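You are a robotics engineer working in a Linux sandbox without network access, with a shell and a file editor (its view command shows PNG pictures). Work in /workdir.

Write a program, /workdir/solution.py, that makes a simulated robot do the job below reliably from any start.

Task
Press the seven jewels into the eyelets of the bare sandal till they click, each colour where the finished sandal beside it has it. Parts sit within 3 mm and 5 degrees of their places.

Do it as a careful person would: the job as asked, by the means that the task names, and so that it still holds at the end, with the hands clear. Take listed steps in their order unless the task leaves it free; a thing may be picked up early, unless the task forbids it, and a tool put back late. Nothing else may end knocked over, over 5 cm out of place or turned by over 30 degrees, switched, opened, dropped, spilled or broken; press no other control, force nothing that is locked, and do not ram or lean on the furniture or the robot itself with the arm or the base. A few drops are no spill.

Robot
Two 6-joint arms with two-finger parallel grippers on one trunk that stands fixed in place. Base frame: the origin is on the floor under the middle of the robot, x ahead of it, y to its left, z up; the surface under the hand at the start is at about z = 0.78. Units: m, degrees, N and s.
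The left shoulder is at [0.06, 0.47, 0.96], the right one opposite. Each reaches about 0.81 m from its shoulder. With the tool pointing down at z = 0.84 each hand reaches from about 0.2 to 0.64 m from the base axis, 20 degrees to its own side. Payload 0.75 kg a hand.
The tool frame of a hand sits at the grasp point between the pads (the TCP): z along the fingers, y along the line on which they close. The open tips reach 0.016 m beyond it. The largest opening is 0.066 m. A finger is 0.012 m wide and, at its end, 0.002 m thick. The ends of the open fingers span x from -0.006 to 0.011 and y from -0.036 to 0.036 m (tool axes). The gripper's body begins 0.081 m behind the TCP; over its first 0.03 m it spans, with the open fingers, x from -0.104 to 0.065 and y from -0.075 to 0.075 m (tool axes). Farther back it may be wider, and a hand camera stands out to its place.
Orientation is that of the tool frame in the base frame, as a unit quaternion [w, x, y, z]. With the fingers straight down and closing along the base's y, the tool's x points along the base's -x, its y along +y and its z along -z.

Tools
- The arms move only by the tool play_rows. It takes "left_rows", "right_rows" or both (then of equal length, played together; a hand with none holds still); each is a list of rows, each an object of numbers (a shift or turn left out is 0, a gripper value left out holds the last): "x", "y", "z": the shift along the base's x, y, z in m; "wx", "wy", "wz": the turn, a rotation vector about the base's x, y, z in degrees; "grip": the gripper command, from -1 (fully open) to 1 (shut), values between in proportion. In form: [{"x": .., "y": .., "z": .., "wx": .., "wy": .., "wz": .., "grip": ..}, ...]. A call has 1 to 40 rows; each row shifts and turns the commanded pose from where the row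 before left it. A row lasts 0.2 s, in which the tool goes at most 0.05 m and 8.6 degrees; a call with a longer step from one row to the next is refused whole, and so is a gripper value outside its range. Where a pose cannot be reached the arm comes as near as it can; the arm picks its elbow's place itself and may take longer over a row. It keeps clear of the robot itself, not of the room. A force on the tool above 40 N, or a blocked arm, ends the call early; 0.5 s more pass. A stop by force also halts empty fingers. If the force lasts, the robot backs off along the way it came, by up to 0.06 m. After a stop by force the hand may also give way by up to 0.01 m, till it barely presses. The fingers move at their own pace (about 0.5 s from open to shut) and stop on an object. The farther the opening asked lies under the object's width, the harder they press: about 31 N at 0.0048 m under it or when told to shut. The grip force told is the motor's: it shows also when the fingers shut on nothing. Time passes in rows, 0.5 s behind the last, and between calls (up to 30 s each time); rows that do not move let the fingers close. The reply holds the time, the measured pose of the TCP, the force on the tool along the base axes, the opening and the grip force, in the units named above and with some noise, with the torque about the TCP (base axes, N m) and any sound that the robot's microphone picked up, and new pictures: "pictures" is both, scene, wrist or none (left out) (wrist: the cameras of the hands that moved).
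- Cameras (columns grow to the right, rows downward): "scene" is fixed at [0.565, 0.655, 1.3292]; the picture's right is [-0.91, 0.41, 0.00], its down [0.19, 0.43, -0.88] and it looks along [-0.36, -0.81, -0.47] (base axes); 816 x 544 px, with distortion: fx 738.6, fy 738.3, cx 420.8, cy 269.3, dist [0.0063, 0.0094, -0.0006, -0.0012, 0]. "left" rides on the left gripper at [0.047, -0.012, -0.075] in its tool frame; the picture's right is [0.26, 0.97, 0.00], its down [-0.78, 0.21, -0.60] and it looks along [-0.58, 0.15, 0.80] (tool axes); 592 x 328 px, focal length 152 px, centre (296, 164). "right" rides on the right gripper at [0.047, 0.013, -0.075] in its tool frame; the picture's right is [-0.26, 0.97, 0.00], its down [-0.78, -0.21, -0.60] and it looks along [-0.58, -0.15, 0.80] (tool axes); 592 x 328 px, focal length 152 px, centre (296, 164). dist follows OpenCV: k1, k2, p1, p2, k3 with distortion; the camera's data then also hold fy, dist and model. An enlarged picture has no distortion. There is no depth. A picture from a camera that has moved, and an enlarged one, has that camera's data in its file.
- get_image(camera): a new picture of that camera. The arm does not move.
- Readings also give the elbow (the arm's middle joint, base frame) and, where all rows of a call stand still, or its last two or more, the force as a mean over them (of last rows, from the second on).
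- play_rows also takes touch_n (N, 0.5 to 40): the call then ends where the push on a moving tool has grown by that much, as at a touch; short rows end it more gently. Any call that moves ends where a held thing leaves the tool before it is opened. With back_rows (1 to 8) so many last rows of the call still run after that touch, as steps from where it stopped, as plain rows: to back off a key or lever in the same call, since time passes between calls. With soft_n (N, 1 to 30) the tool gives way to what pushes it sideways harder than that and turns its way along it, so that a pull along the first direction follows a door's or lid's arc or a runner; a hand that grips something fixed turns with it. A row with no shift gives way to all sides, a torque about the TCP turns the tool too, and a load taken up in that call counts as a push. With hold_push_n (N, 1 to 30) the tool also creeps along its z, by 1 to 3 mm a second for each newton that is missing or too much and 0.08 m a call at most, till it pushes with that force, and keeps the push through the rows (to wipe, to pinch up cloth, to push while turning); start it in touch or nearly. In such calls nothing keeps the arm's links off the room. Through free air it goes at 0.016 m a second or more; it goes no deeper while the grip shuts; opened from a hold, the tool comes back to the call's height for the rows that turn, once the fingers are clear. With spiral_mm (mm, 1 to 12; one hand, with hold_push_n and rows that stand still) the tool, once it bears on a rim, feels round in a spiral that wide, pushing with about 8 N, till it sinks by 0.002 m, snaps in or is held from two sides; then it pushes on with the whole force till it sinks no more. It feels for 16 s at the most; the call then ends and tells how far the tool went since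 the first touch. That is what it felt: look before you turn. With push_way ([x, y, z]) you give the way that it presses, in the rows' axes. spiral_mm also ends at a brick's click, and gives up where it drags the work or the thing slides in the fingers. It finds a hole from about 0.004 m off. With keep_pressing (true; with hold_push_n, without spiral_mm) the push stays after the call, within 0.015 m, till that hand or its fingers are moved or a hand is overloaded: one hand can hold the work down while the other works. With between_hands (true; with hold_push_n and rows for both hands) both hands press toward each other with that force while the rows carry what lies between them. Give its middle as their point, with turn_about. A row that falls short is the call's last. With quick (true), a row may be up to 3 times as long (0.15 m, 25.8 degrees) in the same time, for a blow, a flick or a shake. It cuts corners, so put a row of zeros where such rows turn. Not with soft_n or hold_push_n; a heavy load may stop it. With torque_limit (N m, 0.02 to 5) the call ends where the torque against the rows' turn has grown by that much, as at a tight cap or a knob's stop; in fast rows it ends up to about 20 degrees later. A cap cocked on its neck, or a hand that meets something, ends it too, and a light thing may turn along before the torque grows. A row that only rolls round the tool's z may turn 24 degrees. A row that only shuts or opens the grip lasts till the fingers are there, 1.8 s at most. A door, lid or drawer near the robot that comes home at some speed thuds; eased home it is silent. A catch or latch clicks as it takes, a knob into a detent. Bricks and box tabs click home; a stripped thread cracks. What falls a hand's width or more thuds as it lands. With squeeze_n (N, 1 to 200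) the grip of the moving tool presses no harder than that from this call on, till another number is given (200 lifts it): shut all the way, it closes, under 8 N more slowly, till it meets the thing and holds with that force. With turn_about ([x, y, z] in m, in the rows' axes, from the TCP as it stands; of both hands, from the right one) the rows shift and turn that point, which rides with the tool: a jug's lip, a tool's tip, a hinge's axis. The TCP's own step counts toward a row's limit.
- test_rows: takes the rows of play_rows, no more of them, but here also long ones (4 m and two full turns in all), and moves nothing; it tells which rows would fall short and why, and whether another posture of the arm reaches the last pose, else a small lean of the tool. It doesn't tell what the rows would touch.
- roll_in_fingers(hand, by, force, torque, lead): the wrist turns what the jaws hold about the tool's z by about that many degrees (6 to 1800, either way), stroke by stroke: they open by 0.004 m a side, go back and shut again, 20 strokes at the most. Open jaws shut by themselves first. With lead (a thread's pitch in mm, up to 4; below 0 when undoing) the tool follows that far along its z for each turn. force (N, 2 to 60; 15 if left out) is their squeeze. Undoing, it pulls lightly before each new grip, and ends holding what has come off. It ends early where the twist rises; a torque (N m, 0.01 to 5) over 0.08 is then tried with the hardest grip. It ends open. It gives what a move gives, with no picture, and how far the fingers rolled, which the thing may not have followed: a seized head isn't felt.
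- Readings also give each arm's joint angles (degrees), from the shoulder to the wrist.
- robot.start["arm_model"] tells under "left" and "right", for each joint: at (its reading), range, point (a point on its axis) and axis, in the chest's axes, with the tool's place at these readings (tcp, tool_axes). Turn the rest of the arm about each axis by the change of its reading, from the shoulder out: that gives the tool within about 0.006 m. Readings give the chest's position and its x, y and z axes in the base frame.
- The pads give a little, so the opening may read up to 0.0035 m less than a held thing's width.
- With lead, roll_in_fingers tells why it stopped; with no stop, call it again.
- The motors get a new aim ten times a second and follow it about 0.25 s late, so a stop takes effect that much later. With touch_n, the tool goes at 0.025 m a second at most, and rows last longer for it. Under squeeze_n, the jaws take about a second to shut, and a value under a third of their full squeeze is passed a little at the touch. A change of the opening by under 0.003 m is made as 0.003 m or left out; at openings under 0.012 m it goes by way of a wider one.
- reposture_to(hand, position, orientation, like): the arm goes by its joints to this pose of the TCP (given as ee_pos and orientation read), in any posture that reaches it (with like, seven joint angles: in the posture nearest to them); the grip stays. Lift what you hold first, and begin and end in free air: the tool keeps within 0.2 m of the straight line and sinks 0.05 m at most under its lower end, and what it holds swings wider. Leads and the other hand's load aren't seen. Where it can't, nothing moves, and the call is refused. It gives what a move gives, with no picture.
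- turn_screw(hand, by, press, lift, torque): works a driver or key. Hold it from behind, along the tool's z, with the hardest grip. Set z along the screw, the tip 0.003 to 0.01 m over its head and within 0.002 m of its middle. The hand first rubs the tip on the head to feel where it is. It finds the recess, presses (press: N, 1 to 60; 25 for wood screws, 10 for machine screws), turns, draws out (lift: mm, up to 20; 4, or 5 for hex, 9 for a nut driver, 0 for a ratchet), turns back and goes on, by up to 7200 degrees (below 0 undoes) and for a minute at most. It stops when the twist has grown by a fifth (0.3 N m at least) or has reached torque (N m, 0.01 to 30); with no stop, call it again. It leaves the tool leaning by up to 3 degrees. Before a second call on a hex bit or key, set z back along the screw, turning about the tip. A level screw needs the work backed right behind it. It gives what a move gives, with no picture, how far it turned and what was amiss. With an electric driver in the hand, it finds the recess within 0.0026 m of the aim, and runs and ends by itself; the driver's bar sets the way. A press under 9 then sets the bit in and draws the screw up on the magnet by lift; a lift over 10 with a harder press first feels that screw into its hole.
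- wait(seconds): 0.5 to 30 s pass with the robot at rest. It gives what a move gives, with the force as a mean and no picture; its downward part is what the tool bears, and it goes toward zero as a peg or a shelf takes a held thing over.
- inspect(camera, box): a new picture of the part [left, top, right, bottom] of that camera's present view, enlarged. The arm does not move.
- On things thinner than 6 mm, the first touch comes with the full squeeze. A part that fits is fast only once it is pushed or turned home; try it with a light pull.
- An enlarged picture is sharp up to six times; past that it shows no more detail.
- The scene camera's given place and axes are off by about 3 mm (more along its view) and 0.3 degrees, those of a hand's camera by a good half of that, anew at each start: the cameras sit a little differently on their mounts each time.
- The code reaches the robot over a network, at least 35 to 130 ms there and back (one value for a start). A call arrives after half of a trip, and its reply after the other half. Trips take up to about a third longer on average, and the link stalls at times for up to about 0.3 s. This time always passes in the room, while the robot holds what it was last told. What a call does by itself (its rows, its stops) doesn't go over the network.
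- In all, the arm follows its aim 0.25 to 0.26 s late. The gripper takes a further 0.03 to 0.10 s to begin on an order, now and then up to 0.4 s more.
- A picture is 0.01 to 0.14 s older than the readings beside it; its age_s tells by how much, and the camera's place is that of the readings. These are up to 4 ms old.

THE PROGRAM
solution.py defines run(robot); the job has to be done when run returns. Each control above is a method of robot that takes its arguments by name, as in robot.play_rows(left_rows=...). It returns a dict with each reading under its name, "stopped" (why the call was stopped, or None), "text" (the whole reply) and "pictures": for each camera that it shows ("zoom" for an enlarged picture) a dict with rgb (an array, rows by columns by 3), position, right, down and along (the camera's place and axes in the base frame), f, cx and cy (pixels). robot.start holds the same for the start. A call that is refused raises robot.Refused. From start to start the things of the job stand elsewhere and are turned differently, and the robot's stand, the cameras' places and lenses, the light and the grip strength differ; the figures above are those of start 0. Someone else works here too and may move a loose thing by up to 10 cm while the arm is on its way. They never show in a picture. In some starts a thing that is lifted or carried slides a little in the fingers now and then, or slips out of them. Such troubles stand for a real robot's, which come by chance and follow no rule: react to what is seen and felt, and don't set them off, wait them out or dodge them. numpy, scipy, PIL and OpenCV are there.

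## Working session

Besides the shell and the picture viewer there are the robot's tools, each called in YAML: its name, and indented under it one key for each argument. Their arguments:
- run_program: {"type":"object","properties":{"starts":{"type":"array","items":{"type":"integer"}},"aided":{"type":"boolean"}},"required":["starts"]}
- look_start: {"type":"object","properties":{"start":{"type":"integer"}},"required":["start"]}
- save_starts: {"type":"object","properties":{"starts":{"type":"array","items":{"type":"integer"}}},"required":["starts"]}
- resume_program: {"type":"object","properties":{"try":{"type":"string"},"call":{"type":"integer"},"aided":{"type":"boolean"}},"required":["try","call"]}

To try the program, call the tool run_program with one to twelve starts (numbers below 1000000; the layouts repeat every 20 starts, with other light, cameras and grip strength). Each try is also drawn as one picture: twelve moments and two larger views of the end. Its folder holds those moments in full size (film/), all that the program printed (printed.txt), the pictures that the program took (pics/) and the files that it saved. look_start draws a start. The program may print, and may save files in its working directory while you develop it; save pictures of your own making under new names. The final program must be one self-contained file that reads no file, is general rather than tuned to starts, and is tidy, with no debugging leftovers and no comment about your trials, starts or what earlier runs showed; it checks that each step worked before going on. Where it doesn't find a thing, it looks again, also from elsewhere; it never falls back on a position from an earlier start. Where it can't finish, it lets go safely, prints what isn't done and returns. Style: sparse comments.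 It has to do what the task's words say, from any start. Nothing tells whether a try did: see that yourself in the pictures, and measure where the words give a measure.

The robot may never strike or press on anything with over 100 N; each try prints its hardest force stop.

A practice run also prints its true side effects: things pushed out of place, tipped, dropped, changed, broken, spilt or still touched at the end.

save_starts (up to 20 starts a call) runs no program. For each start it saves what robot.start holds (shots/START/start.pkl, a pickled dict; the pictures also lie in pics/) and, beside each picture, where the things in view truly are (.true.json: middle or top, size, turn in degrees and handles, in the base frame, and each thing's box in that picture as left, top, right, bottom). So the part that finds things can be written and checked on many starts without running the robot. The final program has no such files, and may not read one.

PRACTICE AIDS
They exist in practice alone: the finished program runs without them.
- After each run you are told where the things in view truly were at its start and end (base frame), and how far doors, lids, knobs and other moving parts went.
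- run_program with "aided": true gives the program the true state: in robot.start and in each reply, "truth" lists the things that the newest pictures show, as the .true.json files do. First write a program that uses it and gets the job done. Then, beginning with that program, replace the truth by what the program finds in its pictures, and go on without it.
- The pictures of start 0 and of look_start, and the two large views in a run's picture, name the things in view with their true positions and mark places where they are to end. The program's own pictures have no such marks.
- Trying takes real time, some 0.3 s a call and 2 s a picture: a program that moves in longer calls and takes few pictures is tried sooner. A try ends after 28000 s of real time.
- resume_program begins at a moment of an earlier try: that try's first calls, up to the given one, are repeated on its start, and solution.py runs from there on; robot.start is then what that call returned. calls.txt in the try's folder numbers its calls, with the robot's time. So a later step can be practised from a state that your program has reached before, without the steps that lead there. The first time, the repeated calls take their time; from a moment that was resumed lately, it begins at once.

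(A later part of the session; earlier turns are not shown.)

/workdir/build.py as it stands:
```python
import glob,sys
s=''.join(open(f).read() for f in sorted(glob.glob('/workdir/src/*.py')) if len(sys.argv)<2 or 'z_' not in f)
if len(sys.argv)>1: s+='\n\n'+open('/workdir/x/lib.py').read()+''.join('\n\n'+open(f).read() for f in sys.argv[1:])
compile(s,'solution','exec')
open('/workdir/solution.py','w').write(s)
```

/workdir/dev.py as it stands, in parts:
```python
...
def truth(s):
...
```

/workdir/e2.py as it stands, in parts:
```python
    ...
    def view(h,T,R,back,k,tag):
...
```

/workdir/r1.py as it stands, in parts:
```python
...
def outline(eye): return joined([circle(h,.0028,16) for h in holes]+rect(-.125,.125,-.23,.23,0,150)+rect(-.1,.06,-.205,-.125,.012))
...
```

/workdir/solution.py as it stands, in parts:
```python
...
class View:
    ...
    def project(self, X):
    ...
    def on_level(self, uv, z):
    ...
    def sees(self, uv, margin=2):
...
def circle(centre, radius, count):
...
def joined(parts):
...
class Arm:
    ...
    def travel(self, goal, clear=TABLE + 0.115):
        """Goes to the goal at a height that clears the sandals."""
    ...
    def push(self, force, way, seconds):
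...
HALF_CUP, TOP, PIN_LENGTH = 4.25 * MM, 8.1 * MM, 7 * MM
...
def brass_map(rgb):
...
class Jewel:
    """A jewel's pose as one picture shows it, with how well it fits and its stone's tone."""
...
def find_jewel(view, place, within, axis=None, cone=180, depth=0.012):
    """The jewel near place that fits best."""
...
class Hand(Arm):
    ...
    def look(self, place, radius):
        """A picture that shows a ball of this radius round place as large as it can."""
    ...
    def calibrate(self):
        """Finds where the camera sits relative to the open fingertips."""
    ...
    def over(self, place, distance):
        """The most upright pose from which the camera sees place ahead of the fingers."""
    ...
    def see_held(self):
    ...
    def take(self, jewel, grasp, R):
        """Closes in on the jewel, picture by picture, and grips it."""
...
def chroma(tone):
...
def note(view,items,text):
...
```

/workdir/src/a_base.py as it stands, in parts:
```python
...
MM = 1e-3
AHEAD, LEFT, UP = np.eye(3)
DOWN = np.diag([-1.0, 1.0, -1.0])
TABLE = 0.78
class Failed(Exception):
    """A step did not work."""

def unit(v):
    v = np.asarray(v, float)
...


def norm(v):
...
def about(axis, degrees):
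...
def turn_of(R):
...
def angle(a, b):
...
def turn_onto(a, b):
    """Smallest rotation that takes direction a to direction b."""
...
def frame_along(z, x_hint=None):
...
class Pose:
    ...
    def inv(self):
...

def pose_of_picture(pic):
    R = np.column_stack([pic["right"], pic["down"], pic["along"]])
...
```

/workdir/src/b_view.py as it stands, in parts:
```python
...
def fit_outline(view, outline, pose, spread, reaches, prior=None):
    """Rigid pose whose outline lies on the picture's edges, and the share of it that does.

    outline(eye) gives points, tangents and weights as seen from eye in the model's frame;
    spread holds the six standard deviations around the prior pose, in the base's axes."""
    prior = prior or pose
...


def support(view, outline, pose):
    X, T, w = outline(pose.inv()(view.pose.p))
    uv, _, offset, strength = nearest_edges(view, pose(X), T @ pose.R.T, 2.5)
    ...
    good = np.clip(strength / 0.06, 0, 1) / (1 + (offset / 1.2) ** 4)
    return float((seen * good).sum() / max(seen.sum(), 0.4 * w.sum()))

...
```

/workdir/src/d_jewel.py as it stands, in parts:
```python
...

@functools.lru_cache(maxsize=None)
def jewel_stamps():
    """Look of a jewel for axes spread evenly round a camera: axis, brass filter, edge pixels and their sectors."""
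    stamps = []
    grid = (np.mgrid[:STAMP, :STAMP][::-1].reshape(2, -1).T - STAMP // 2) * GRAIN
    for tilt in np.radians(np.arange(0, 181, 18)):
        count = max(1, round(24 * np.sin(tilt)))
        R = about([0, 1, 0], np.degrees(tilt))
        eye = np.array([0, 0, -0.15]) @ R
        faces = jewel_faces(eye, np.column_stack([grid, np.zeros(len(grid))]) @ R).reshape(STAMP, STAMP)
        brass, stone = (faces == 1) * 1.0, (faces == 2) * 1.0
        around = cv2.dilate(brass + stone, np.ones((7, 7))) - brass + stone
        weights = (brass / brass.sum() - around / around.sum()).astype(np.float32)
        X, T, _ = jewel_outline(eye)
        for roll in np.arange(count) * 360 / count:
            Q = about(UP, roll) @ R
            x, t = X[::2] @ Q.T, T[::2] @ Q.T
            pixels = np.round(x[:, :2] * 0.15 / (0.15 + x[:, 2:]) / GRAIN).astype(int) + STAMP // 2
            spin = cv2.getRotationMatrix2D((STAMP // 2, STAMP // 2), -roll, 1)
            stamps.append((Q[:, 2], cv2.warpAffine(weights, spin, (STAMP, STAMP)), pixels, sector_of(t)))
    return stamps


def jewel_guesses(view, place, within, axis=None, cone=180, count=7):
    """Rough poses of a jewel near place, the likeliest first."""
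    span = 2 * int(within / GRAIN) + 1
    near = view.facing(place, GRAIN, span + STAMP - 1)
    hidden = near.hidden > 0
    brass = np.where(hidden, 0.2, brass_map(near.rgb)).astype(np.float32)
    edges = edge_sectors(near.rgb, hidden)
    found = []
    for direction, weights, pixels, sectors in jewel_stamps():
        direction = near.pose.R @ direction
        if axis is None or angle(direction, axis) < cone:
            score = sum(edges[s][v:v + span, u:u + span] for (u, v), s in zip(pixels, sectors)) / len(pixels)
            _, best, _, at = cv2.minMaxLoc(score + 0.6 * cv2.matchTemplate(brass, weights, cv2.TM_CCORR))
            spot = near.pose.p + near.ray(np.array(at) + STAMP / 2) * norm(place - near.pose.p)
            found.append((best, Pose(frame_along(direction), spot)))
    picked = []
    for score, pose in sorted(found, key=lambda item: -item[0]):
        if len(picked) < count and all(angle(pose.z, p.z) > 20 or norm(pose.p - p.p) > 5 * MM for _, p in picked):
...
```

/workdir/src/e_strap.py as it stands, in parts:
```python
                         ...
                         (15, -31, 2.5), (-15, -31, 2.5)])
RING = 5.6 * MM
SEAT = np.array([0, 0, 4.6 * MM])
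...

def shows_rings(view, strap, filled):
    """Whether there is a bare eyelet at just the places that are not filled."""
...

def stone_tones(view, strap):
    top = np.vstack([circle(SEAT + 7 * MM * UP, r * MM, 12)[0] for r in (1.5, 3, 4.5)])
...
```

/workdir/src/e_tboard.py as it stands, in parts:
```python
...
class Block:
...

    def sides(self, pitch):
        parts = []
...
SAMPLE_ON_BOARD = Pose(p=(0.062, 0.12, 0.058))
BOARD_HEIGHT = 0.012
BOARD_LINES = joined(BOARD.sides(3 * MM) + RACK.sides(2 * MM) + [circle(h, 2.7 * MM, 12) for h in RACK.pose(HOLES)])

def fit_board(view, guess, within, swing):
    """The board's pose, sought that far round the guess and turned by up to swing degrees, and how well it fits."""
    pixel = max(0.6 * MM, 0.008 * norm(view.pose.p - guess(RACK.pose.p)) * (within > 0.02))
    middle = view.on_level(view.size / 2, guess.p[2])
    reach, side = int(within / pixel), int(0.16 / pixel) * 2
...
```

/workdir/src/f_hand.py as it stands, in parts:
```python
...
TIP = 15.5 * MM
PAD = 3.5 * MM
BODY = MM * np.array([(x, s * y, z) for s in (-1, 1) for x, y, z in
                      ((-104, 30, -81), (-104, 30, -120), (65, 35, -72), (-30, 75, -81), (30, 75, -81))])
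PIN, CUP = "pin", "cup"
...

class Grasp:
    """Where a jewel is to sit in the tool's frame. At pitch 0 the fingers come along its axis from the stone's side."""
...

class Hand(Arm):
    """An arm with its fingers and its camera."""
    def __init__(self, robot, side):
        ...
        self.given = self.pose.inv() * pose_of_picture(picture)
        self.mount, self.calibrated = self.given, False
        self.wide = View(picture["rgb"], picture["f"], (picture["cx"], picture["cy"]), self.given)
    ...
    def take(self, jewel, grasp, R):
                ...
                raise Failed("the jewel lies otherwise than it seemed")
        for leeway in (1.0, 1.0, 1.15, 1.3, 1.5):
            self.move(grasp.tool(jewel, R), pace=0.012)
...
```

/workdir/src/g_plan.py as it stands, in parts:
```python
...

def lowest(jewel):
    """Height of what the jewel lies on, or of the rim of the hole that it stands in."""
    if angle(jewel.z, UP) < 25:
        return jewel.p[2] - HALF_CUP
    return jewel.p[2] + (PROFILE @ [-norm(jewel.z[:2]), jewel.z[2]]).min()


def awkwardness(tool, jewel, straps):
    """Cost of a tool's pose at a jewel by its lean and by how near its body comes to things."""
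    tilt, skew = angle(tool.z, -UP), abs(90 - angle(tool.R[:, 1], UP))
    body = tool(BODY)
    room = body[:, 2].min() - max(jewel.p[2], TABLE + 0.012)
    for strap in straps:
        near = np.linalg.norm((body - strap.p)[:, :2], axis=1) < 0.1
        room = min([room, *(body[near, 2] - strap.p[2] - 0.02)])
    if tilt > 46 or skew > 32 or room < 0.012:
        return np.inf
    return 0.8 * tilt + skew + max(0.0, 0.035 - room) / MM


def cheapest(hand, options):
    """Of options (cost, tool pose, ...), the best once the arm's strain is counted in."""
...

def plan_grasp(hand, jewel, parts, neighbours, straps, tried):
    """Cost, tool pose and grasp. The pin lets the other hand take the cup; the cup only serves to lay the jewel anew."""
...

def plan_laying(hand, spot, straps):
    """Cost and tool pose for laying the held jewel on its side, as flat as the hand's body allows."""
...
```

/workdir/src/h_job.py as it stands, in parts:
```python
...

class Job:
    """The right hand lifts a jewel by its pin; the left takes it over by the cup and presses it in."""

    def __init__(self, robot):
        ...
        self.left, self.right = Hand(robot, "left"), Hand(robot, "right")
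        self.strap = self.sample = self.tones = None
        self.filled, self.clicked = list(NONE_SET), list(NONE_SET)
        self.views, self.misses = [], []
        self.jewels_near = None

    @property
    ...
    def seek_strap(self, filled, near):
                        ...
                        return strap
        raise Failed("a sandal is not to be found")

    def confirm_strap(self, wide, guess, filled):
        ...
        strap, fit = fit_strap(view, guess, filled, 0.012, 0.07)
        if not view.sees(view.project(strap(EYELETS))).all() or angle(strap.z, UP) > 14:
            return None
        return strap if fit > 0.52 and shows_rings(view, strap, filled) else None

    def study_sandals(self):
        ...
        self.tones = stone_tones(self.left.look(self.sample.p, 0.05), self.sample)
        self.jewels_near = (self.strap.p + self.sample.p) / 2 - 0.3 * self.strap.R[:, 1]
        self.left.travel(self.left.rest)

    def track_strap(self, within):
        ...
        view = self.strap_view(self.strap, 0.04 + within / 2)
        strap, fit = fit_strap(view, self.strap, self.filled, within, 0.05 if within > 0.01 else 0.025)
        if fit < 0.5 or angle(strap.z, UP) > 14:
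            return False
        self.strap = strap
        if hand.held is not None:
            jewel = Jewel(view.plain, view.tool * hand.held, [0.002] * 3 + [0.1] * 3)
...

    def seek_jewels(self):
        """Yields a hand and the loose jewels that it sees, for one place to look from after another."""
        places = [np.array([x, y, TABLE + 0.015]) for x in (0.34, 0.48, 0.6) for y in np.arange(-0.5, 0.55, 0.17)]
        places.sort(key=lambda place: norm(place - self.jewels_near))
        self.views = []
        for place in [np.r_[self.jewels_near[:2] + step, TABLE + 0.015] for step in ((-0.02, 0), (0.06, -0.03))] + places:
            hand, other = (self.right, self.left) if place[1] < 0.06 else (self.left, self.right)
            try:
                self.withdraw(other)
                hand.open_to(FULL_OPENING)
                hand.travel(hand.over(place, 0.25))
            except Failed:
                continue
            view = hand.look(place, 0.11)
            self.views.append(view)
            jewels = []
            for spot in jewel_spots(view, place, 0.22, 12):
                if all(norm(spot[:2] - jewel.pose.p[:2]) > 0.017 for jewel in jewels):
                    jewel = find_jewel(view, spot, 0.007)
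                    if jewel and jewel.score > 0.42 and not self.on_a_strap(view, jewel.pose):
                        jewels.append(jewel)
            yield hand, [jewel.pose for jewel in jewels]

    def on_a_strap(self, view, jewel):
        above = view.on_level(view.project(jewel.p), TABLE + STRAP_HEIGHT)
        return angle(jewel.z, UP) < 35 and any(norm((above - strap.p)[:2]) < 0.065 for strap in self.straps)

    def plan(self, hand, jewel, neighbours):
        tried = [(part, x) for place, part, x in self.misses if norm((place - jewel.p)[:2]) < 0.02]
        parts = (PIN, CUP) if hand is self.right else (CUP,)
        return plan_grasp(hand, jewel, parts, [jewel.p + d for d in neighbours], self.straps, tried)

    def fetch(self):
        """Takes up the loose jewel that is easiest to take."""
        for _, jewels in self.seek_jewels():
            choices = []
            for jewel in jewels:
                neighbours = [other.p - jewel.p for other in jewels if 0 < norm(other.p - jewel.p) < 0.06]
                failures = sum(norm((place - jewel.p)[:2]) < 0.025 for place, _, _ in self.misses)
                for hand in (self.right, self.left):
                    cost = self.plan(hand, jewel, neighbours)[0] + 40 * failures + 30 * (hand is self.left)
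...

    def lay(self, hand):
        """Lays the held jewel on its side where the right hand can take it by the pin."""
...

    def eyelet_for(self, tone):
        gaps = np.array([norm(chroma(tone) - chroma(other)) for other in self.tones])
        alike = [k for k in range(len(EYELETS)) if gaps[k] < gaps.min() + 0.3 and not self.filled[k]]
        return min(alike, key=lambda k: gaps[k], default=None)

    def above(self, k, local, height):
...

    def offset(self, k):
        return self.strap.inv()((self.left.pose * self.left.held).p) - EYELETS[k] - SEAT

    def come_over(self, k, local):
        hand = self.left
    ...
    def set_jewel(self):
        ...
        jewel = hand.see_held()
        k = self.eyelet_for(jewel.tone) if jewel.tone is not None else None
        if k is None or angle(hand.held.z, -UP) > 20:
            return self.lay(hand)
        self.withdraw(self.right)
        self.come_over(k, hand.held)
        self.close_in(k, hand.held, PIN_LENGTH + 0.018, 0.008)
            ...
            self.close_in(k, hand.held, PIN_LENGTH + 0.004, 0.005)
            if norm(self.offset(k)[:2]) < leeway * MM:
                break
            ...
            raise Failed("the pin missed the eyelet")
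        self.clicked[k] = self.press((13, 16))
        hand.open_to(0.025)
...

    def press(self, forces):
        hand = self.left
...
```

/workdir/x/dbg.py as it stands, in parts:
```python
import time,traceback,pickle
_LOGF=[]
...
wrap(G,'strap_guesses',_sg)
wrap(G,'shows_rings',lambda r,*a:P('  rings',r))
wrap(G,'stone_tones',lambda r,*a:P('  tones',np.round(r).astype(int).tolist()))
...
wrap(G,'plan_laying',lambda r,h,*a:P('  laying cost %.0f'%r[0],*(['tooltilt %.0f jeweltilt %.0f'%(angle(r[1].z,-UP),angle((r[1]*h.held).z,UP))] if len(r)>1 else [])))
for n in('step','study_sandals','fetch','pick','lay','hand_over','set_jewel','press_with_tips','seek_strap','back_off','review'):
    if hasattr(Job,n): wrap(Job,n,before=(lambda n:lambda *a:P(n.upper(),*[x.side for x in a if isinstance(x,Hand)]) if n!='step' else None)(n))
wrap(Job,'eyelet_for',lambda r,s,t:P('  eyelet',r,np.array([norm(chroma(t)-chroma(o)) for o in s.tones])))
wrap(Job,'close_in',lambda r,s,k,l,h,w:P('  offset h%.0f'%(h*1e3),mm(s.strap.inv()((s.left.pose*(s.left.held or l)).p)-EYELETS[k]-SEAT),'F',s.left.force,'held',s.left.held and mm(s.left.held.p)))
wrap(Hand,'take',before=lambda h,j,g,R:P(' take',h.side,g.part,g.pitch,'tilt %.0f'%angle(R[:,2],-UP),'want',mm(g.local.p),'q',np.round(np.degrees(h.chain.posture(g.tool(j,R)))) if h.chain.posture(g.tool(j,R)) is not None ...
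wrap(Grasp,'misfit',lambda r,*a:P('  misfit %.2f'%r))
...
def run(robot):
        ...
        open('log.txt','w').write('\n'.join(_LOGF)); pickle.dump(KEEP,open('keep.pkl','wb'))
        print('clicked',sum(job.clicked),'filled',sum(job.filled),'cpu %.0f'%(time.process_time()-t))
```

View /workdir/v/m.png

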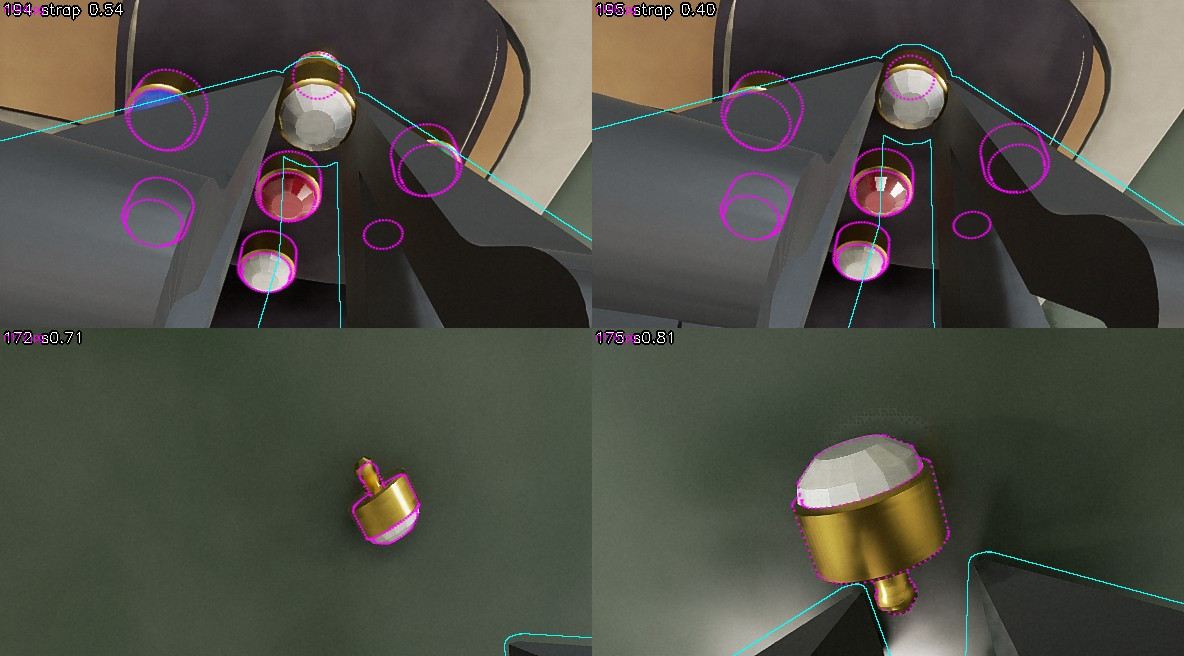

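```bash
cd /workdir && cp -r src /tmp/src_017 && python3 - <<'E'
import re
def sub(f,a,b,n=1):
    s=open(f).read(); assert s.count(a)>=1,(f,a); open(f,'w').write(s.replace(a,b) if n==0 else s.replace(a,b,n))
# ---- view
f='src/b_view.py'
sub(f,'''    """Rigid pose whose outline lies on the picture's edges, and the share of it that does.

    outline(eye) gives points, tangents and weights as seen from eye in the model's frame;
    spread holds the six standard deviations around the prior pose, in the base's axes."""''','''    """Rigid pose whose outline lies on the picture's edges, and the share of it that does.

    outline(eye) gives points, tangents and weights as seen from eye in the model's frame;
    spread holds the six standard deviations around the prior pose, in the base's axes."""''')
sub(f,'def support(view, outline, pose):\n','def support(view, outline, pose, least=0.4):\n    """Share of the outline in sight that lies on edges; less in sight than least counts against it."""\n')
sub(f,'0.4 * w.sum()))','least * w.sum()))')
# ---- board
f='src/e_tboard.py'
sub(f,'''    pixel = max(0.6 * MM, 0.008 * norm(view.pose.p - guess(RACK.pose.p)) * (within > 0.02))
''','''    pixel = 0.008 * max(view.pose.p[2] - TABLE, 0.15)
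''')
sub(f,'''    def sides(self, pitch):''','''    def clearance(self, points):
        return np.maximum(self.beside(points), self.pose.inv()(points)[..., 2] - MM)

    def placed(self, pose):
        return Block(pose * self.pose, self.half, self.radius)

    def sides(self, pitch):''')
sub(f,'''BOARD_HEIGHT = 0.012
''','''TABLE_TOP = Block(Pose(p=(0, 0, -0.012)), (9, 9), 0)
SANDAL = [Block(Pose(p=(0, -0.052, INSOLE_HEIGHT - STRAP_HEIGHT)), (0.036, 0.126), 0.034),
          Block(Pose(p=(0, 0.005, INSOLE_HEIGHT - STRAP_HEIGHT)), (0.052, 0.07), 0.04),
          Block(Pose(), (0.048, 0.045), 0.01)]
''')
open(f,'a').write('''

def lowest(jewel):
    """Height of what the jewel lies on, or of the rim of the hole that it stands in."""
    if angle(jewel.z, UP) < 25:
        return jewel.p[2] - HALF_CUP
    return jewel.p[2] + (PROFILE @ [-norm(jewel.z[:2]), jewel.z[2]]).min()


def blocks_round(jewel, eye, blocks):
    """The blocks that rise above a jewel's ground, moved along the line of sight till it rests on that ground."""
    sight, places = unit(jewel.p - eye), []
    for ground in blocks:
        depth = (jewel.p[2] - lowest(jewel) - ground.pose.inv()(jewel.p)[2]) / (sight @ ground.pose.z)
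        place = jewel.p + depth * sight
        higher = [block for block in blocks if ground.pose.inv()(block.pose.p)[2] > 3 * MM]
        amiss = max([0.0, ground.beside(place)] + [4 * MM - block.beside(place) for block in higher])
        places.append((abs(depth) + 6 * amiss, jewel.p - place, higher))
    _, shift, higher = min(places, key=lambda item: item[0])
    return [block.placed(Pose(p=shift)) for block in higher]
''')
# ---- hand
f='src/f_hand.py'
s=open(f).read()
a=s.index('class Grasp:'); b=s.index('class Hand(Arm):')
s=s[:a]+'''@functools.lru_cache(maxsize=None)
def finger_points(opening):
    """Points that the fingertips pass on their way in, and points of the fingers higher up."""
    def section(back):
        corners = np.array([finger_corners(opening, sign, back) for sign in (-1, 1)])
        return np.vstack([*corners, *(corners + np.roll(corners, 1, axis=1)) / 2])

    return (np.vstack([section(0) - back * MM * WAY_IN for back in (0, 3, 6, 10, 16)]),
            np.vstack([section(back * MM) for back in (3, 6, 10, 15, 22, 32, 45)]))


class Grasp:
    """Where a jewel is to sit in the tool's frame. At pitch 0 the fingers come along its axis from the stone's side."""

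    def __init__(self, part, pitch, opening, shift=(0, 0, 0)):
        self.part, self.pitch, self.opening = part, pitch, opening
        R = about(LEFT, 180 - pitch)
        if part == PIN:
            place = np.array([4.5 * MM, 0, TIP - 6 * MM])
            place += R[:, 2] * (3 * MM - cup_gap(Pose(R, place)))
        else:
            place = np.array([PAD, 0, TIP - 1.5 * MM - 3 * MM * abs(R[0, 2])])
        self.local = Pose(R, place + shift)

    def tool(self, jewel, R, back=0.0):
        """The tool's pose nearest to the orientation R, that far short of the grasp."""
        R = turn_onto(R @ self.local.z, jewel.z) @ R
        return Pose(R, jewel.p - R @ (self.local.p + back * WAY_IN))

    def misfit(self, local):
        miss = local.p - self.local.p
        along, leeway = miss @ self.local.z, (1.8 if self.part == PIN else 1.3) * MM
        return max(abs(along) / leeway, norm(miss - along * self.local.z) / 2.2e-3, angle(local.z, self.local.z) / 8)


def cup_gap(local):
    """Distance from fingers that close round the pin to the underside of the cup."""
    corners = np.vstack([finger_corners(0, 1, back)[:2] for back in (0, 0.013)])
    return ((local.p - corners) @ local.z).min() - HALF_CUP


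'''+s[b:]
s=s.replace('''PAD = 3.5 * MM
''','''PAD = 3.5 * MM
WAY_IN = np.array([0.15, 0, 1])
''')
s=s.replace("self.mount, self.calibrated = self.given, False","self.mount = self.given")
a=s.index('        for leeway in (1.0, 1.0, 1.15, 1.3, 1.5):')
s=s[:a]+'''        for leeway in (1.0, 1.0, 1.1, 1.2, 1.3, 1.5):
            self.move(grasp.tool(jewel, R), pace=0.012)
            found = self.see(jewel.p, 0.005, jewel.z)
            jewel = found.pose
            if grasp.misfit(found.local) < leeway:
                break
            if self.force[2] > 11:
                raise Failed("something is in the fingers' way")
        else:
            raise Failed("the fingers do not get round the jewel")
        self.held = self.snug_up(found, grasp).local if grasp.part == PIN else found.local
        for squeeze in (6, 200):
            self.play([], grip=1, rest=4, squeeze_n=squeeze)
            if not self.holds(grasp.part):
                self.open_to(grasp.opening)
                raise Failed("the fingers did not close on the jewel")

    def snug_up(self, found, grasp):
        """With the fingers nearly shut round the pin, moves them up to the cup, so that they get all of the pin."""
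        self.play([], grip=1 - 2 * 8 * MM / FULL_OPENING, rest=3, squeeze_n=6)
        for _ in range(4):
            gap = cup_gap(found.local)
            if gap < 1.9 * MM:
                break
            miss = (found.local.p - grasp.local.p) * [1, 0, 1]
            miss += found.local.z * (gap - 0.9 * MM - miss @ found.local.z)
            self.shift(self.pose.R @ miss, pace=0.004)
            found = self.see(found.pose.p, 0.005, found.pose.z)
        return found
'''
open(f,'w').write(s)
# ---- plan
f='src/g_plan.py'
s=open(f).read()
a=s.index('def lowest(jewel):'); b=s.index('def awkwardness')
s=s[:a]+s[b:]
a=s.index('def plan_grasp'); b=s.index('def plan_laying')
s=s[:a]+'''def tightness(tool, opening, blocks):
    """Cost of how near the fingers come to the blocks."""
    tips, higher = (min([np.inf] + [block.clearance(tool(points)).min() for block in blocks]) / MM
                    for points in finger_points(opening))
    return 10 * max(0, 3 - tips) + 8 * max(0, 1 - higher) + 60 * (tips < 0.5 or higher < -1.5)


def variants(part):
    """Cost, opening, and shifts across and along the jewel, for the plain grasp and for those in tight places."""
    if part == PIN:
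        return [(0, 15, 0, 0), (4, 11, 0, 0), (8, 11, 1.5, 0), (8, 11, -1.5, 0)]
    return [(0, 24, 0, 0)] + [(5 + 2 * abs(along), 21.5, 0, along) for along in (0, 3, -3)]


def plan_grasp(hand, jewel, parts, blocks, straps, tried):
    """Cost, tool pose and grasp. The pin lets the other hand take the cup; the cup only serves to lay the jewel anew."""
    options = []
    frame = frame_along(jewel.z, UP)
    blocks = [block for block in blocks if block.beside(jewel.p) < 0.06]
    pitches = {PIN: range(88, 181, 7), CUP: range(-132, 133, 6)}
    for part, spin in itertools.product(parts, range(0, 360, 10)):
        for pitch in pitches[part]:
            R = frame @ about(UP, spin) @ about(LEFT, pitch - 180)
            if R[2, 2] > -0.68 or abs(R[2, 1]) > 0.54:
                continue
            if part == PIN:
                cost = 0.6 * abs(pitch - 102) + 0.6 * max(0, 102 - pitch)
            else:
                cost = 70 + 3 * max(0, abs(abs(pitch) - 90) - 42) + 5 * (pitch < 0)
            cost += sum(25 * (part == used) * (1 + (angle(R[:, 0], x) < 40)) for used, x in tried)
            for extra, opening, across, along in variants(part):
                shift = MM * (across * LEFT + along * jewel.z @ R)
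                plain = Grasp(part, pitch, opening * MM, shift)
                tips = plain.tool(jewel, R)(finger_points(plain.opening)[0])
                lift = max(0.0, lowest(jewel) + 0.8 * MM - tips[:, 2].min())
                grasp = Grasp(part, pitch, plain.opening, shift - lift * R[2])
                tool = grasp.tool(jewel, R)
                tight = tightness(tool, grasp.opening, blocks)
                if lift < 3.5 * MM:
                    options.append((cost + extra + tight + 4 * lift / MM + awkwardness(tool, jewel, straps), tool, grasp))
                if tight == 0:
                    break
    return cheapest(hand, options)


'''+s[b:]
open(f,'w').write(s)
E
cat > p2.py <<'E'
exec(open('dev.py').read())
class Rb: pass
for s in range(20):
    r=Rb(); r.start=pickle.load(open(f'shots/{s}/start.pkl','rb')); L,R=Hand(r,'left'),Hand(r,'right')
    B,J,T=truth(s); board=Pose(p=B)
    straps=[Pose(np.eye(3),B+[-.062,.122,.058]),Pose(np.eye(3),B+[.062,.122,.058])]
    blocks=[b.placed(board) for b in(TABLE_TOP,BOARD,RACK)]+[b.placed(p) for p in straps for b in SANDAL]
    out=[]; t0=time.time()
    for t in J:
        j=Pose(about(UP,t['yaw'])@about(LEFT,t['tilt']),t['centre'])
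        j=j.shifted(j.z*1.575e-3)
        bl=blocks_round(j,j.p+[-.03,0,.2],blocks)
        b=plan_grasp(R,j,(PIN,CUP),bl,straps,[])
        out.append('%d:'%t['tilt']+('none%s'%(t['centre'],) if len(b)==1 else '%s%d/%.0f t%.0f c%.0f'%(b[2].part[0],b[2].pitch,b[2].opening*1e3,angle(b[1].z,-UP),b[0])))
        if len(b)>1:
            ti=tightness(b[1],b[2].opening,bl)
            if ti>0: out[-1]+=' T%.0f'%ti
        if len(b)>1 and b[2].part==CUP:
            R.held=b[2].local; l=plan_laying(R,B+[-.02,-.32,0],straps); out[-1]+='>%.0f'%angle((l[1]*R.held).z,UP)
    print(s,'|'.join(out),'%.1fs'%(time.time()-t0))
E
python3 p2.py
```

```text
0 90:p102/15 t12 c10|90:p102/11 t12 c41 T24|90:p102/15 t12 c10|90:c90/22 t0 c81>90|90:p109/11 t21 c54|50:c48/24 t2 c73 T1>85|0:c-42/24 t42 c150>75 1.6s
1 0:c-42/24 t42 c150>75|90:p88/15 t2 c29|0:c-42/24 t42 c150>75|0:c-42/24 t42 c150>75|90:p88/15 t2 c30|90:p102/15 t12 c10|0:c-42/24 t42 c150>75 1.2s
2 0:c-42/24 t42 c150>75|90:p95/15 t5 c12|90:p102/15 t12 c10|90:p102/15 t12 c10|90:p95/15 t30 c81|90:p102/15 t23 c48|90:p116/15 t28 c105 T36 1.7s
3 90:c84/22 t6 c89 T4>90|90:p102/15 t12 c10|90:p102/15 t12 c10|0:c-42/24 t42 c150>75|90:p102/15 t12 c10|90:p88/15 t2 c18|0:c-42/24 t42 c150>75 1.4s
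4 90:p102/15 t12 c10|90:p102/15 t12 c10|180:p179/15 t1 c47|90:p102/11 t12 c18|90:p109/15 t21 c38|0:c-42/24 t42 c150>75|90:p102/15 t12 c17 1.4s
5 0:c-42/24 t42 c150>75|90:p102/15 t12 c10|90:p102/11 t12 c14|90:c84/22 t6 c88 T2>90|90:p88/15 t10 c37|90:p102/15 t12 c14|0:c-42/24 t42 c150>75 1.5s
6 0:c-42/24 t42 c150>75|90:p102/11 t12 c14|90:p102/15 t12 c10|180:p179/15 t1 c47|180:p179/15 t1 c47|90:p102/15 t12 c10|90:p88/15 t10 c37 1.2s
7 90:p102/15 t12 c10|90:c90/24 t0 c74>90|90:p102/15 t12 c10|90:p102/15 t12 c10|90:c90/24 t0 c70>90|90:p95/15 t21 c53|90:p109/15 t19 c20 1.4s
8 90:p102/11 t12 c14|144:p144/15 t0 c25|90:p102/15 t12 c10|90:p95/15 t5 c12|90:p102/15 t12 c10|90:p102/15 t12 c10|90:p102/11 t16 c43 T8 1.5s
9 90:p102/15 t12 c11|90:p102/15 t12 c10|90:p102/15 t12 c10|90:c90/24 t0 c70>90|90:p102/15 t12 c10|0:c-42/24 t42 c150>75|0:c-42/24 t42 c150>75 1.2s
10 90:p102/15 t12 c11|122:c120/24 t2 c74 T2>95|90:p102/15 t12 c10|0:c-42/24 t42 c150>75|144:p109/15 t38 c52|90:c90/24 t0 c70>90|90:c96/24 t6 c77>90 1.8s
11 90:p102/15 t12 c10|180:p179/15 t1 c47|90:p102/15 t12 c10|90:p102/15 t12 c10|90:c90/24 t20 c113>90|0:c-42/24 t42 c150>75|90:c72/22 t27 c189 T31>90 1.7s
12 90:p102/15 t12 c10|90:p102/11 t16 c40 T5|90:p102/15 t12 c10|90:p102/15 t12 c10|90:p102/15 t16 c36|90:p102/11 t12 c50 T27|0:c-42/24 t42 c150>75 1.4s
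13 90:p102/15 t12 c10|90:p102/15 t12 c10|90:p102/11 t12 c25 T7|90:c90/24 t0 c70>90|90:p95/15 t5 c12|180:p179/15 t1 c47|0:c-42/24 t42 c150>75 1.4s
14 90:p102/15 t12 c10|0:c-42/24 t42 c150>75|0:c-42/24 t42 c150>75|90:p102/15 t16 c27|90:c90/24 t0 c70>90|0:c-42/24 t42 c150>75|0:c-42/24 t42 c150>75 1.3s
15 90:p102/15 t16 c27|90:p102/15 t12 c10|0:c-42/24 t42 c150>75|90:p102/15 t12 c10|90:p102/11 t12 c15 T1|90:c90/24 t0 c70>90|180:p179/15 t1 c47 1.4s
16 90:p102/15 t16 c27|180:p179/15 t1 c47|90:p102/15 t16 c27|90:p102/15 t12 c10|90:p102/15 t12 c18|0:c-42/24 t42 c150>75|0:c-42/24 t42 c150>75 1.1s
17 90:p102/11 t12 c24 T6|90:p102/11 t12 c14|90:c90/24 t0 c73 T3>90|90:c84/22 t6 c80>90|90:p102/15 t12 c10|90:p88/15 t2 c28|90:c114/24 t24 c89>90 2.1s
18 90:p102/15 t12 c10|90:c84/22 t6 c100 T14>90|90:p102/15 t12 c10|90:p102/15 t12 c10|90:p116/15 t32 c102|90:p102/15 t12 c14|0:c-42/24 t42 c150>75 1.6s
19 90:p102/15 t12 c10|0:c-42/24 t42 c150>75|0:c-42/24 t42 c150>75|90:p102/11 t12 c31 T13|90:p102/15 t12 c10|90:p102/15 t12 c10|0:c-42/24 t42 c150>75 1.4s
```

```bash
cd /workdir && python3 - <<'E'
def sub(f,a,b,n=1):
    s=open(f).read(); assert s.count(a)>=1,(f,a); open(f,'w').write(s.replace(a,b) if n==0 else s.replace(a,b,n))
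f='src/e_strap.py'
s=open(f).read()
a=s.index('def shows_rings'); b=s.index('def stone_tones')
s=s[:a]+'''def bare_eyelets(view, strap):
    """For each place, whether it shows a brass ring round a dark hole."""
    bare = []
    for spot in EYELETS:
        middle, ring = (view.sample(view.project(strap(circle(spot, r, 16)[0]))) for r in (1.5 * MM, 4.4 * MM))
        bare.append(bool(brass_map(ring).mean() > 0.3 and middle.mean() < 0.9 * ring.mean()))
    return bare


'''+s[b:]
open(f,'w').write(s)

f='src/h_job.py'
sub(f,'''        self.strap = self.sample = self.tones = None
        self.filled, self.clicked = list(NONE_SET), list(NONE_SET)
        self.views, self.misses = [], []
        self.jewels_near = None
''','''        self.strap = self.sample = self.board = self.tones = None
        self.filled, self.clicked = list(NONE_SET), list(NONE_SET)
        self.pressings = [0] * len(EYELETS)
        self.reviewed, self.in_doubt = False, False
        self.views, self.misses = [], []
''')
sub(f,'''        if not view.sees(view.project(strap(EYELETS))).all() or angle(strap.z, UP) > 14:
            return None
        return strap if fit > 0.52 and shows_rings(view, strap, filled) else None
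''','''        if fit < 0.52 or not view.sees(view.project(strap(EYELETS))).all() or angle(strap.z, UP) > 14:
            return None
        if self.tones is not None and norm((strap.p - self.sample.p)[:2]) < 0.05:
            return None
        unlike = sum(bare == full for bare, full in zip(bare_eyelets(view, strap), filled))
        return strap if unlike <= 1 else None
''')
sub(f,'''        self.jewels_near = (self.strap.p + self.sample.p) / 2 - 0.3 * self.strap.R[:, 1]
''','''        self.board = level(self.sample) * SAMPLE_ON_BOARD.inv()
''')
sub(f,'''        strap, fit = fit_strap(view, self.strap, self.filled, within, 0.05 if within > 0.01 else 0.025)
        if fit < 0.5 or angle(strap.z, UP) > 14:
''','''        strap, fit = fit_strap(view, self.strap, self.filled, within, 0.05 if within > 0.01 else 0.025)
        if within < 0.01:
            fit = support(view, lambda eye: joined(strap_parts(self.filled, eye)), strap, least=0.15)
        if fit < 0.5 or angle(strap.z, UP) > 14:
''')
s=open(f).read()
a=s.index('    def seek_jewels(self):'); b=s.index('    def lay(self, hand):')
s=s[:a]+'''    def seek_jewels(self):
        """Yields the loose jewels in sight, for one place to look from after another."""
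        rack = self.board(RACK.pose.p)[:2]
        places = [np.array([x, y]) for x in (0.34, 0.48, 0.6) for y in np.arange(-0.5, 0.55, 0.17)]
        places.sort(key=lambda place: norm(place - rack))
        self.views = []
        for place in [rack + (0, -0.02), rack + (0.08, -0.05), rack + (0.03, 0.06)] + places:
            place = np.r_[place, TABLE + 0.015]
            hand, other = (self.right, self.left) if place[1] < 0.06 else (self.left, self.right)
            try:
                self.withdraw(other)
                hand.open_to(FULL_OPENING)
                hand.travel(hand.over(place, 0.25))
            except Failed:
                continue
            view = hand.look(place, 0.11)
            self.views.append(view)
            self.track_board(view)
            jewels = []
            for spot in jewel_spots(view, place, 0.22, 12):
                if all(norm(spot[:2] - jewel.p[:2]) > 0.017 for jewel in jewels):
                    jewel = find_jewel(view, spot, 0.007)
                    if jewel and jewel.score > 0.42 and not self.on_a_strap(view, jewel.pose):
                        jewels.append(Pose(jewel.pose.R, view.on_level(view.project(jewel.pose.p), TABLE + 0.018)))
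            yield view, jewels

    def on_a_strap(self, view, jewel):
        above = view.on_level(view.project(jewel.p), TABLE + STRAP_HEIGHT)
        return angle(jewel.z, UP) < 35 and any(norm((above - strap.p)[:2]) < 0.065 for strap in self.straps)

    def track_board(self, view):
        board, fit = fit_board(view, level(self.board), 0.11, 10)
        if fit > 0.62:
            self.board = board

    def plan(self, hand, jewel, eye, neighbours):
        sample = self.board * SAMPLE_ON_BOARD
        blocks = [block.placed(self.board) for block in (TABLE_TOP, BOARD, RACK)]
        blocks += [block.placed(strap) for block in SANDAL for strap in (sample, sample * level(self.sample).inv() * level(self.strap))]
        blocks = blocks_round(jewel, eye, blocks)
        blocks += [Block(Pose(p=jewel.p + d + 0.008 * UP), (0.011, 0.011), 0.011) for d in neighbours]
        tried = [(part, x) for place, part, x in self.misses if norm((place - jewel.p)[:2]) < 0.025]
        return plan_grasp(hand, jewel, (PIN, CUP) if hand is self.right else (CUP,), blocks, self.straps, tried)

    def fetch(self):
        """Takes up the loose jewel that is easiest to take."""
        for view, jewels in self.seek_jewels():
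            choices = []
            for jewel in jewels:
                neighbours = [other.p - jewel.p for other in jewels if 0 < norm(other.p - jewel.p) < 0.06]
                failures = sum(norm((place - jewel.p)[:2]) < 0.025 for place, _, _ in self.misses)
                for hand in (self.right, self.left):
                    cost = self.plan(hand, jewel, view.pose.p, neighbours)[0] + 40 * failures + 60 * (hand is self.left)
                    if cost < np.inf and failures < 6:
                        choices.append((cost, hand, jewel, neighbours))
                        if cost < 130:
                            break
            if choices:
                return self.pick(*min(choices, key=lambda choice: choice[0])[1:])
        self.in_doubt = True
        del self.misses[::2]
        raise NotFound("no more jewels are to be found")

    def pick(self, hand, jewel, neighbours):
        self.withdraw(self.left if hand is self.right else self.right)
        self.misses.append([jewel.p, None, UP])
        hand.open_to(FULL_OPENING)
        hand.travel(hand.over(jewel.p, 0.11))
        found = hand.see(jewel.p, 0.028)
        jewel = found.pose
        if jewel.p[2] > TABLE + 0.055 and angle(jewel.z, UP) < 25:
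            raise Failed("that jewel is already set")
        self.track_board(hand.look(jewel.p, 0.1))
        cost, *plan = self.plan(hand, jewel, found.eye, neighbours)
        if cost == np.inf:
            raise Failed("the jewel is out of reach")
        tool, grasp = plan
        self.misses[-1][1:] = grasp.part, tool.R[:, 0]
        hand.move(grasp.tool(jewel, tool.R, 0.09))
        hand.take(jewel, grasp, tool.R)
        hand.shift(0.012 * UP, pace=0.006)
        hand.shift(0.015 * UP)
        if not hand.holds(grasp.part):
            raise Failed("the jewel slipped out")
        self.misses.pop()

'''+s[b:]
a=s.index('    def come_over(self, k, local):'); 
s=s[:a]+'''    def come_over(self, k, local, height=0.06):
        hand = self.left
        self.withdraw(self.right)
        hand.travel(self.above(k, local, height))
        if not self.track_strap(0.025):
            self.strap = self.seek_strap(self.filled, self.strap.p)
            hand.travel(self.above(k, local, height))
            if not self.track_strap(0.025):
                raise Failed("the sandal is not where it was")

    def close_in(self, k, local, height, within):
        self.left.move(self.above(k, local, height), pace=0.015)
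        if not self.track_strap(within):
            raise Failed("the sandal is not where it was")

    def set_jewel(self):
        hand = self.left
        jewel = hand.see_held()
        k = self.eyelet_for(jewel.tone) if jewel.tone is not None else None
        if k is None or angle(hand.held.z, -UP) > 20:
            self.in_doubt = k is None
            return self.lay(hand)
        self.come_over(k, hand.held)
        self.close_in(k, hand.held, PIN_LENGTH + 0.018, 0.008)
        self.reviewed, self.in_doubt = False, True
        for leeway in (0.7, 0.8, 0.9, 1.1, 1.3):
            self.close_in(k, hand.held, PIN_LENGTH + 0.004, 0.005)
            if norm(self.offset(k)[:2]) < leeway * MM:
                break
        self.close_in(k, hand.held, 0.0, 0.008)
        if self.offset(k)[2] > 4.5 * MM or norm(self.offset(k)[:2]) > 2.5 * MM:
            raise Failed("the pin missed the eyelet")
        self.press(k, (13, 16))
        hand.open_to(0.025)
        self.filled[k], self.pressings[k] = True, 0
        self.lift_off(k)

    def press(self, k, forces):
        hand = self.left
        hand.heard = ""
        for force in forces:
            if "snap" not in hand.heard:
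                hand.push(force, -self.strap.z, 2.6)

    def lift_off(self, k):
        """Leaves the jewel, which counts as fast if it has clicked and not popped out again."""
        hand = self.left
        self.clicked[k] = hand.heard.rfind("snap") > hand.heard.rfind("pop")
        hand.shift(0.03 * self.strap.z, pace=0.015)
        self.clicked[k] = hand.heard.rfind("snap") > hand.heard.rfind("pop")
        self.in_doubt = not self.clicked[k]

    def press_with_tips(self, k):
        hand = self.left
        local = Pose(DOWN, (PAD, 0, TIP + TOP))
        self.pressings[k] += 1
        self.reviewed, self.in_doubt = False, True
        hand.play([], grip=1, rest=3)
        self.come_over(k, local, 0.045)
        self.close_in(k, local, 0.015, 0.008)
        for _ in range(4):
            self.close_in(k, local, 0.005, 0.005)
            if norm(self.offset(k, local)[:2]) < 1.2 * MM:
                break
        hand.move(self.above(k, local, 0.001))
        self.press(k, (13, 18, 24)[:1 + self.pressings[k]])
        self.lift_off(k)

    def pull_out(self, k):
        hand = self.left
        grasp = Grasp(CUP, 0, 25 * MM)
        self.reviewed, self.in_doubt = False, True
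        hand.open_to(FULL_OPENING)
        self.come_over(k, grasp.local)
        jewel = hand.see(self.strap(EYELETS[k] + SEAT), 0.006, self.strap.z).pose
        hand.take(jewel, grasp, hand.pose.R)
        self.filled[k] = self.clicked[k] = False
        hand.shift(0.02 * self.strap.z, pace=0.004)

    def review(self):
        """Looks which eyelets hold a jewel, and whether each stands upright and has the sample's colour."""
        hand = self.left
        hand.open_to(FULL_OPENING)
        self.come_over(0, Pose(DOWN, (0.03, 0, TIP)), 0.07)
        view = hand.look(self.strap.p, 0.05)
        for k, (bare, tone) in enumerate(zip(bare_eyelets(view, self.strap), stone_tones(view, self.strap))):
            jewel = Jewel(view, self.strap * Pose(p=EYELETS[k] + SEAT), [0.002] * 3 + [0.15] * 3)
            self.filled[k] = not bare and jewel.fit > 0.45 and angle(jewel.pose.z, self.strap.z) < 25
            self.clicked[k] = self.clicked[k] and self.filled[k]
            if self.filled[k] and k not in self.eyelets_like(tone):
                self.clicked[k], self.pressings[k] = False, MOST_PRESSINGS
        self.reviewed, self.in_doubt = True, False

    # ------------------------------------------------------------ course of the work

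    def withdraw(self, hand):
        if norm(hand.pose.p - hand.rest.p) > 0.03:
            hand.travel(hand.rest)

    def back_off(self):
        """After a step that did not work: the hands go back the way they came, keeping what they hold."""
        for hand in (self.left, self.right):
            with contextlib.suppress(Failed, self.robot.Refused):
                if not (hand.holds(PIN) or hand.holds(CUP)):
                    hand.held = None
                if norm(hand.pose.p - hand.rest.p) > 0.03 and (hand.held is None or hand.pose.p[2] < TABLE + 0.1):
                    hand.shift(-0.04 * hand.pose.z, pace=0.015)

    def step(self):
        unfastened = [k for k in range(len(EYELETS)) if self.filled[k] and not self.clicked[k]]
        for hand in (self.left, self.right):
            if not (hand.holds(PIN) or hand.holds(CUP)):
                hand.held = None
        if self.tones is None:
            self.study_sandals()
        elif self.left.holds(CUP):
            self.set_jewel()
        elif self.right.holds(PIN):
            self.hand_over()
        elif self.right.holds(CUP):
            self.lay(self.right)
        elif self.in_doubt or all(self.clicked):
            self.review()
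        elif not unfastened:
            self.fetch()
        elif self.pressings[unfastened[0]] < MOST_PRESSINGS:
            self.press_with_tips(unfastened[0])
        else:
            self.pull_out(unfastened[0])

    def work(self):
        for hand in (self.left, self.right):
            with contextlib.suppress(Failed):
                hand.calibrate()
        patience, best, trouble = PATIENCE, 0, "the steps do not lead on"
        while patience > 0 and not (all(self.clicked) and self.reviewed):
            patience -= 1
            try:
                self.step()
            except (Failed, self.robot.Refused) as failure:
                trouble = failure
                patience -= 10 if isinstance(failure, NotFound) else 1
                self.back_off()
            if sum(self.clicked) > best:
                patience, best = PATIENCE, sum(self.clicked)
        self.finish(trouble)

    def finish(self, trouble):
        for hand in (self.left, self.right):
            with contextlib.suppress(Failed, self.robot.Refused):
                if hand.holds(PIN) or hand.holds(CUP):
                    self.lay(hand)
            with contextlib.suppress(Failed, self.robot.Refused):
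                self.withdraw(hand)
        open_places = [name for name, fast in zip(PLACES, self.clicked) if not fast]
        if open_places:
            print(f"Not done: no jewel has clicked in at {', '.join(open_places)}; {trouble}.")
        elif not self.reviewed:
            print(f"All seven jewels have clicked in, but the last look at them is not done; {trouble}.")
        else:
            print("All seven jewels have clicked in and match the sample.")
'''
s=s.replace('''    def eyelet_for(self, tone):
        gaps = np.array([norm(chroma(tone) - chroma(other)) for other in self.tones])
        alike = [k for k in range(len(EYELETS)) if gaps[k] < gaps.min() + 0.3 and not self.filled[k]]
        return min(alike, key=lambda k: gaps[k], default=None)
''','''    def eyelets_like(self, tone):
        """The places where the sample has a stone of this tone, the likest first."""
        gaps = np.array([norm(chroma(tone) - chroma(other)) for other in self.tones])
        return [k for k in np.argsort(gaps) if norm(chroma(self.tones[k]) - chroma(self.tones[gaps.argmin()])) < 0.25]
''')
s=s.replace('''        k = self.eyelet_for(jewel.tone) if jewel.tone is not None else None
        if k is None or angle(hand.held.z, -UP) > 20:
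            self.in_doubt = k is None
            return self.lay(hand)
''','''        free = [] if jewel.tone is None else [k for k in self.eyelets_like(jewel.tone) if not self.filled[k]]
        if not free or angle(hand.held.z, -UP) > 20:
            self.in_doubt = not free
            return self.lay(hand)
        k = free[0]
''')
s=s.replace('''    def offset(self, k):
        return self.strap.inv()((self.left.pose * self.left.held).p) - EYELETS[k] - SEAT
''','''    def offset(self, k, local):
        return self.strap.inv()(self.left.pose(local.p)) - EYELETS[k] - SEAT
''')
s=s.replace('self.offset(k)[','self.offset(k, hand.held)[')
s=s.replace('self.press(k, (13, 16))','self.press((13, 16))').replace('self.press(k, (13, 18, 24)','self.press((13, 18, 24)').replace('def press(self, k, forces)','def press(self, forces)')
s=s.replace('''class Job:
''','''PATIENCE, MOST_PRESSINGS = 40, 2


class Job:
''')
s=s.replace('raise Failed("a sandal is not to be found")','raise NotFound("a sandal is not to be found")')
open(f,'w').write(s)
sub('src/a_base.py','''def unit(v):''','''class NotFound(Failed):
    """A search all over the table was in vain."""


def unit(v):''')
sub('src/a_base.py','''def pose_of_picture''','''def level(pose):
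    return Pose(turn_onto(pose.z, UP) @ pose.R, pose.p)


def pose_of_picture''')
sub('src/e_strap.py','RING = 5.6','''PLACES = ("the middle", "the middle right", "the middle left", "the toe right", "the toe left", "the heel right", "the heel left")
RING = 5.6''')
# debug
f='x/dbg.py'
sub(f,"wrap(G,'shows_rings',lambda r,*a:P('  rings',r))","""wrap(G,'bare_eyelets',lambda r,*a:P('  bare',''.join('o' if b else 'x' for b in r)))
def _fb(r,view,guess,*a):
    P('  n%d board s%.2f'%(_N[0],r[1]),mm(r[0].p),np.degrees(turn_of(r[0].R))); note(view,[(lambda e:BOARD_LINES,r[0])],'board %.2f'%r[1])
wrap(G,'fit_board',_fb)
wrap(G,'cup_gap',lambda r,l:P('  gap %.1f'%(r*1e3)) if sys._getframe(2).f_code.co_name=='snug_up' else None)
wrap(G,'support',lambda r,*a,**k:P('  support %.2f'%r) if k else None)
def _pg(r,hand,jewel,parts,blocks,*a):
    if sys._getframe(3).f_code.co_name=='pick' and len(r)>1: P('  plan cost %.0f tight %.0f'%(r[0],tightness(r[1],r[2].opening,blocks)),'walls',[(round(float(b.beside(jewel.p))*1e3),round((b.pose.p[2]-jewel.p[2])*1e3)) for b in blocks if b.beside(jewel.p)<.03])
wrap(G,'plan_grasp',_pg)
_J0=Jewel.__init__
def _ji(s,*a,**k):
    _J0(s,*a,**k)
    if sys._getframe(1).f_code.co_name=='review': P('   seat fit %.2f tilt %.0f'%(s.fit,angle(s.pose.z,a[1].z)),mm(a[1].inv()(s.pose.p)))
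Jewel.__init__=_ji
wrap(Job,'review',lambda r,s:P('  filled',''.join('C' if c else 'x' if f else 'o' for f,c in zip(s.filled,s.clicked))))""")
sub(f,"import time,traceback,pickle","import time,traceback,pickle,sys")
sub(f,"wrap(Job,'eyelet_for',lambda r,s,t:P('  eyelet',r,np.array([norm(chroma(t)-chroma(o)) for o in s.tones])))","wrap(Job,'eyelets_like',lambda r,s,t:P('  eyelet',[int(k) for k in r],np.array([norm(chroma(t)-chroma(o)) for o in s.tones])))")
sub(f,"'back_off','review')","'back_off','review','pull_out','finish')")
sub(f,"g.part,g.pitch,'tilt","g.part,g.pitch,'open %.0f'%(g.opening*1e3),'tilt")
sub(f,"print('clicked',","print('fails',sum('FAILED' in l for l in _LOGF),'clicked',")
E
python3 build.py x/dbg.py && python3 -m pyflakes solution.py 2>/dev/null | head
```

```text
(no output)
```

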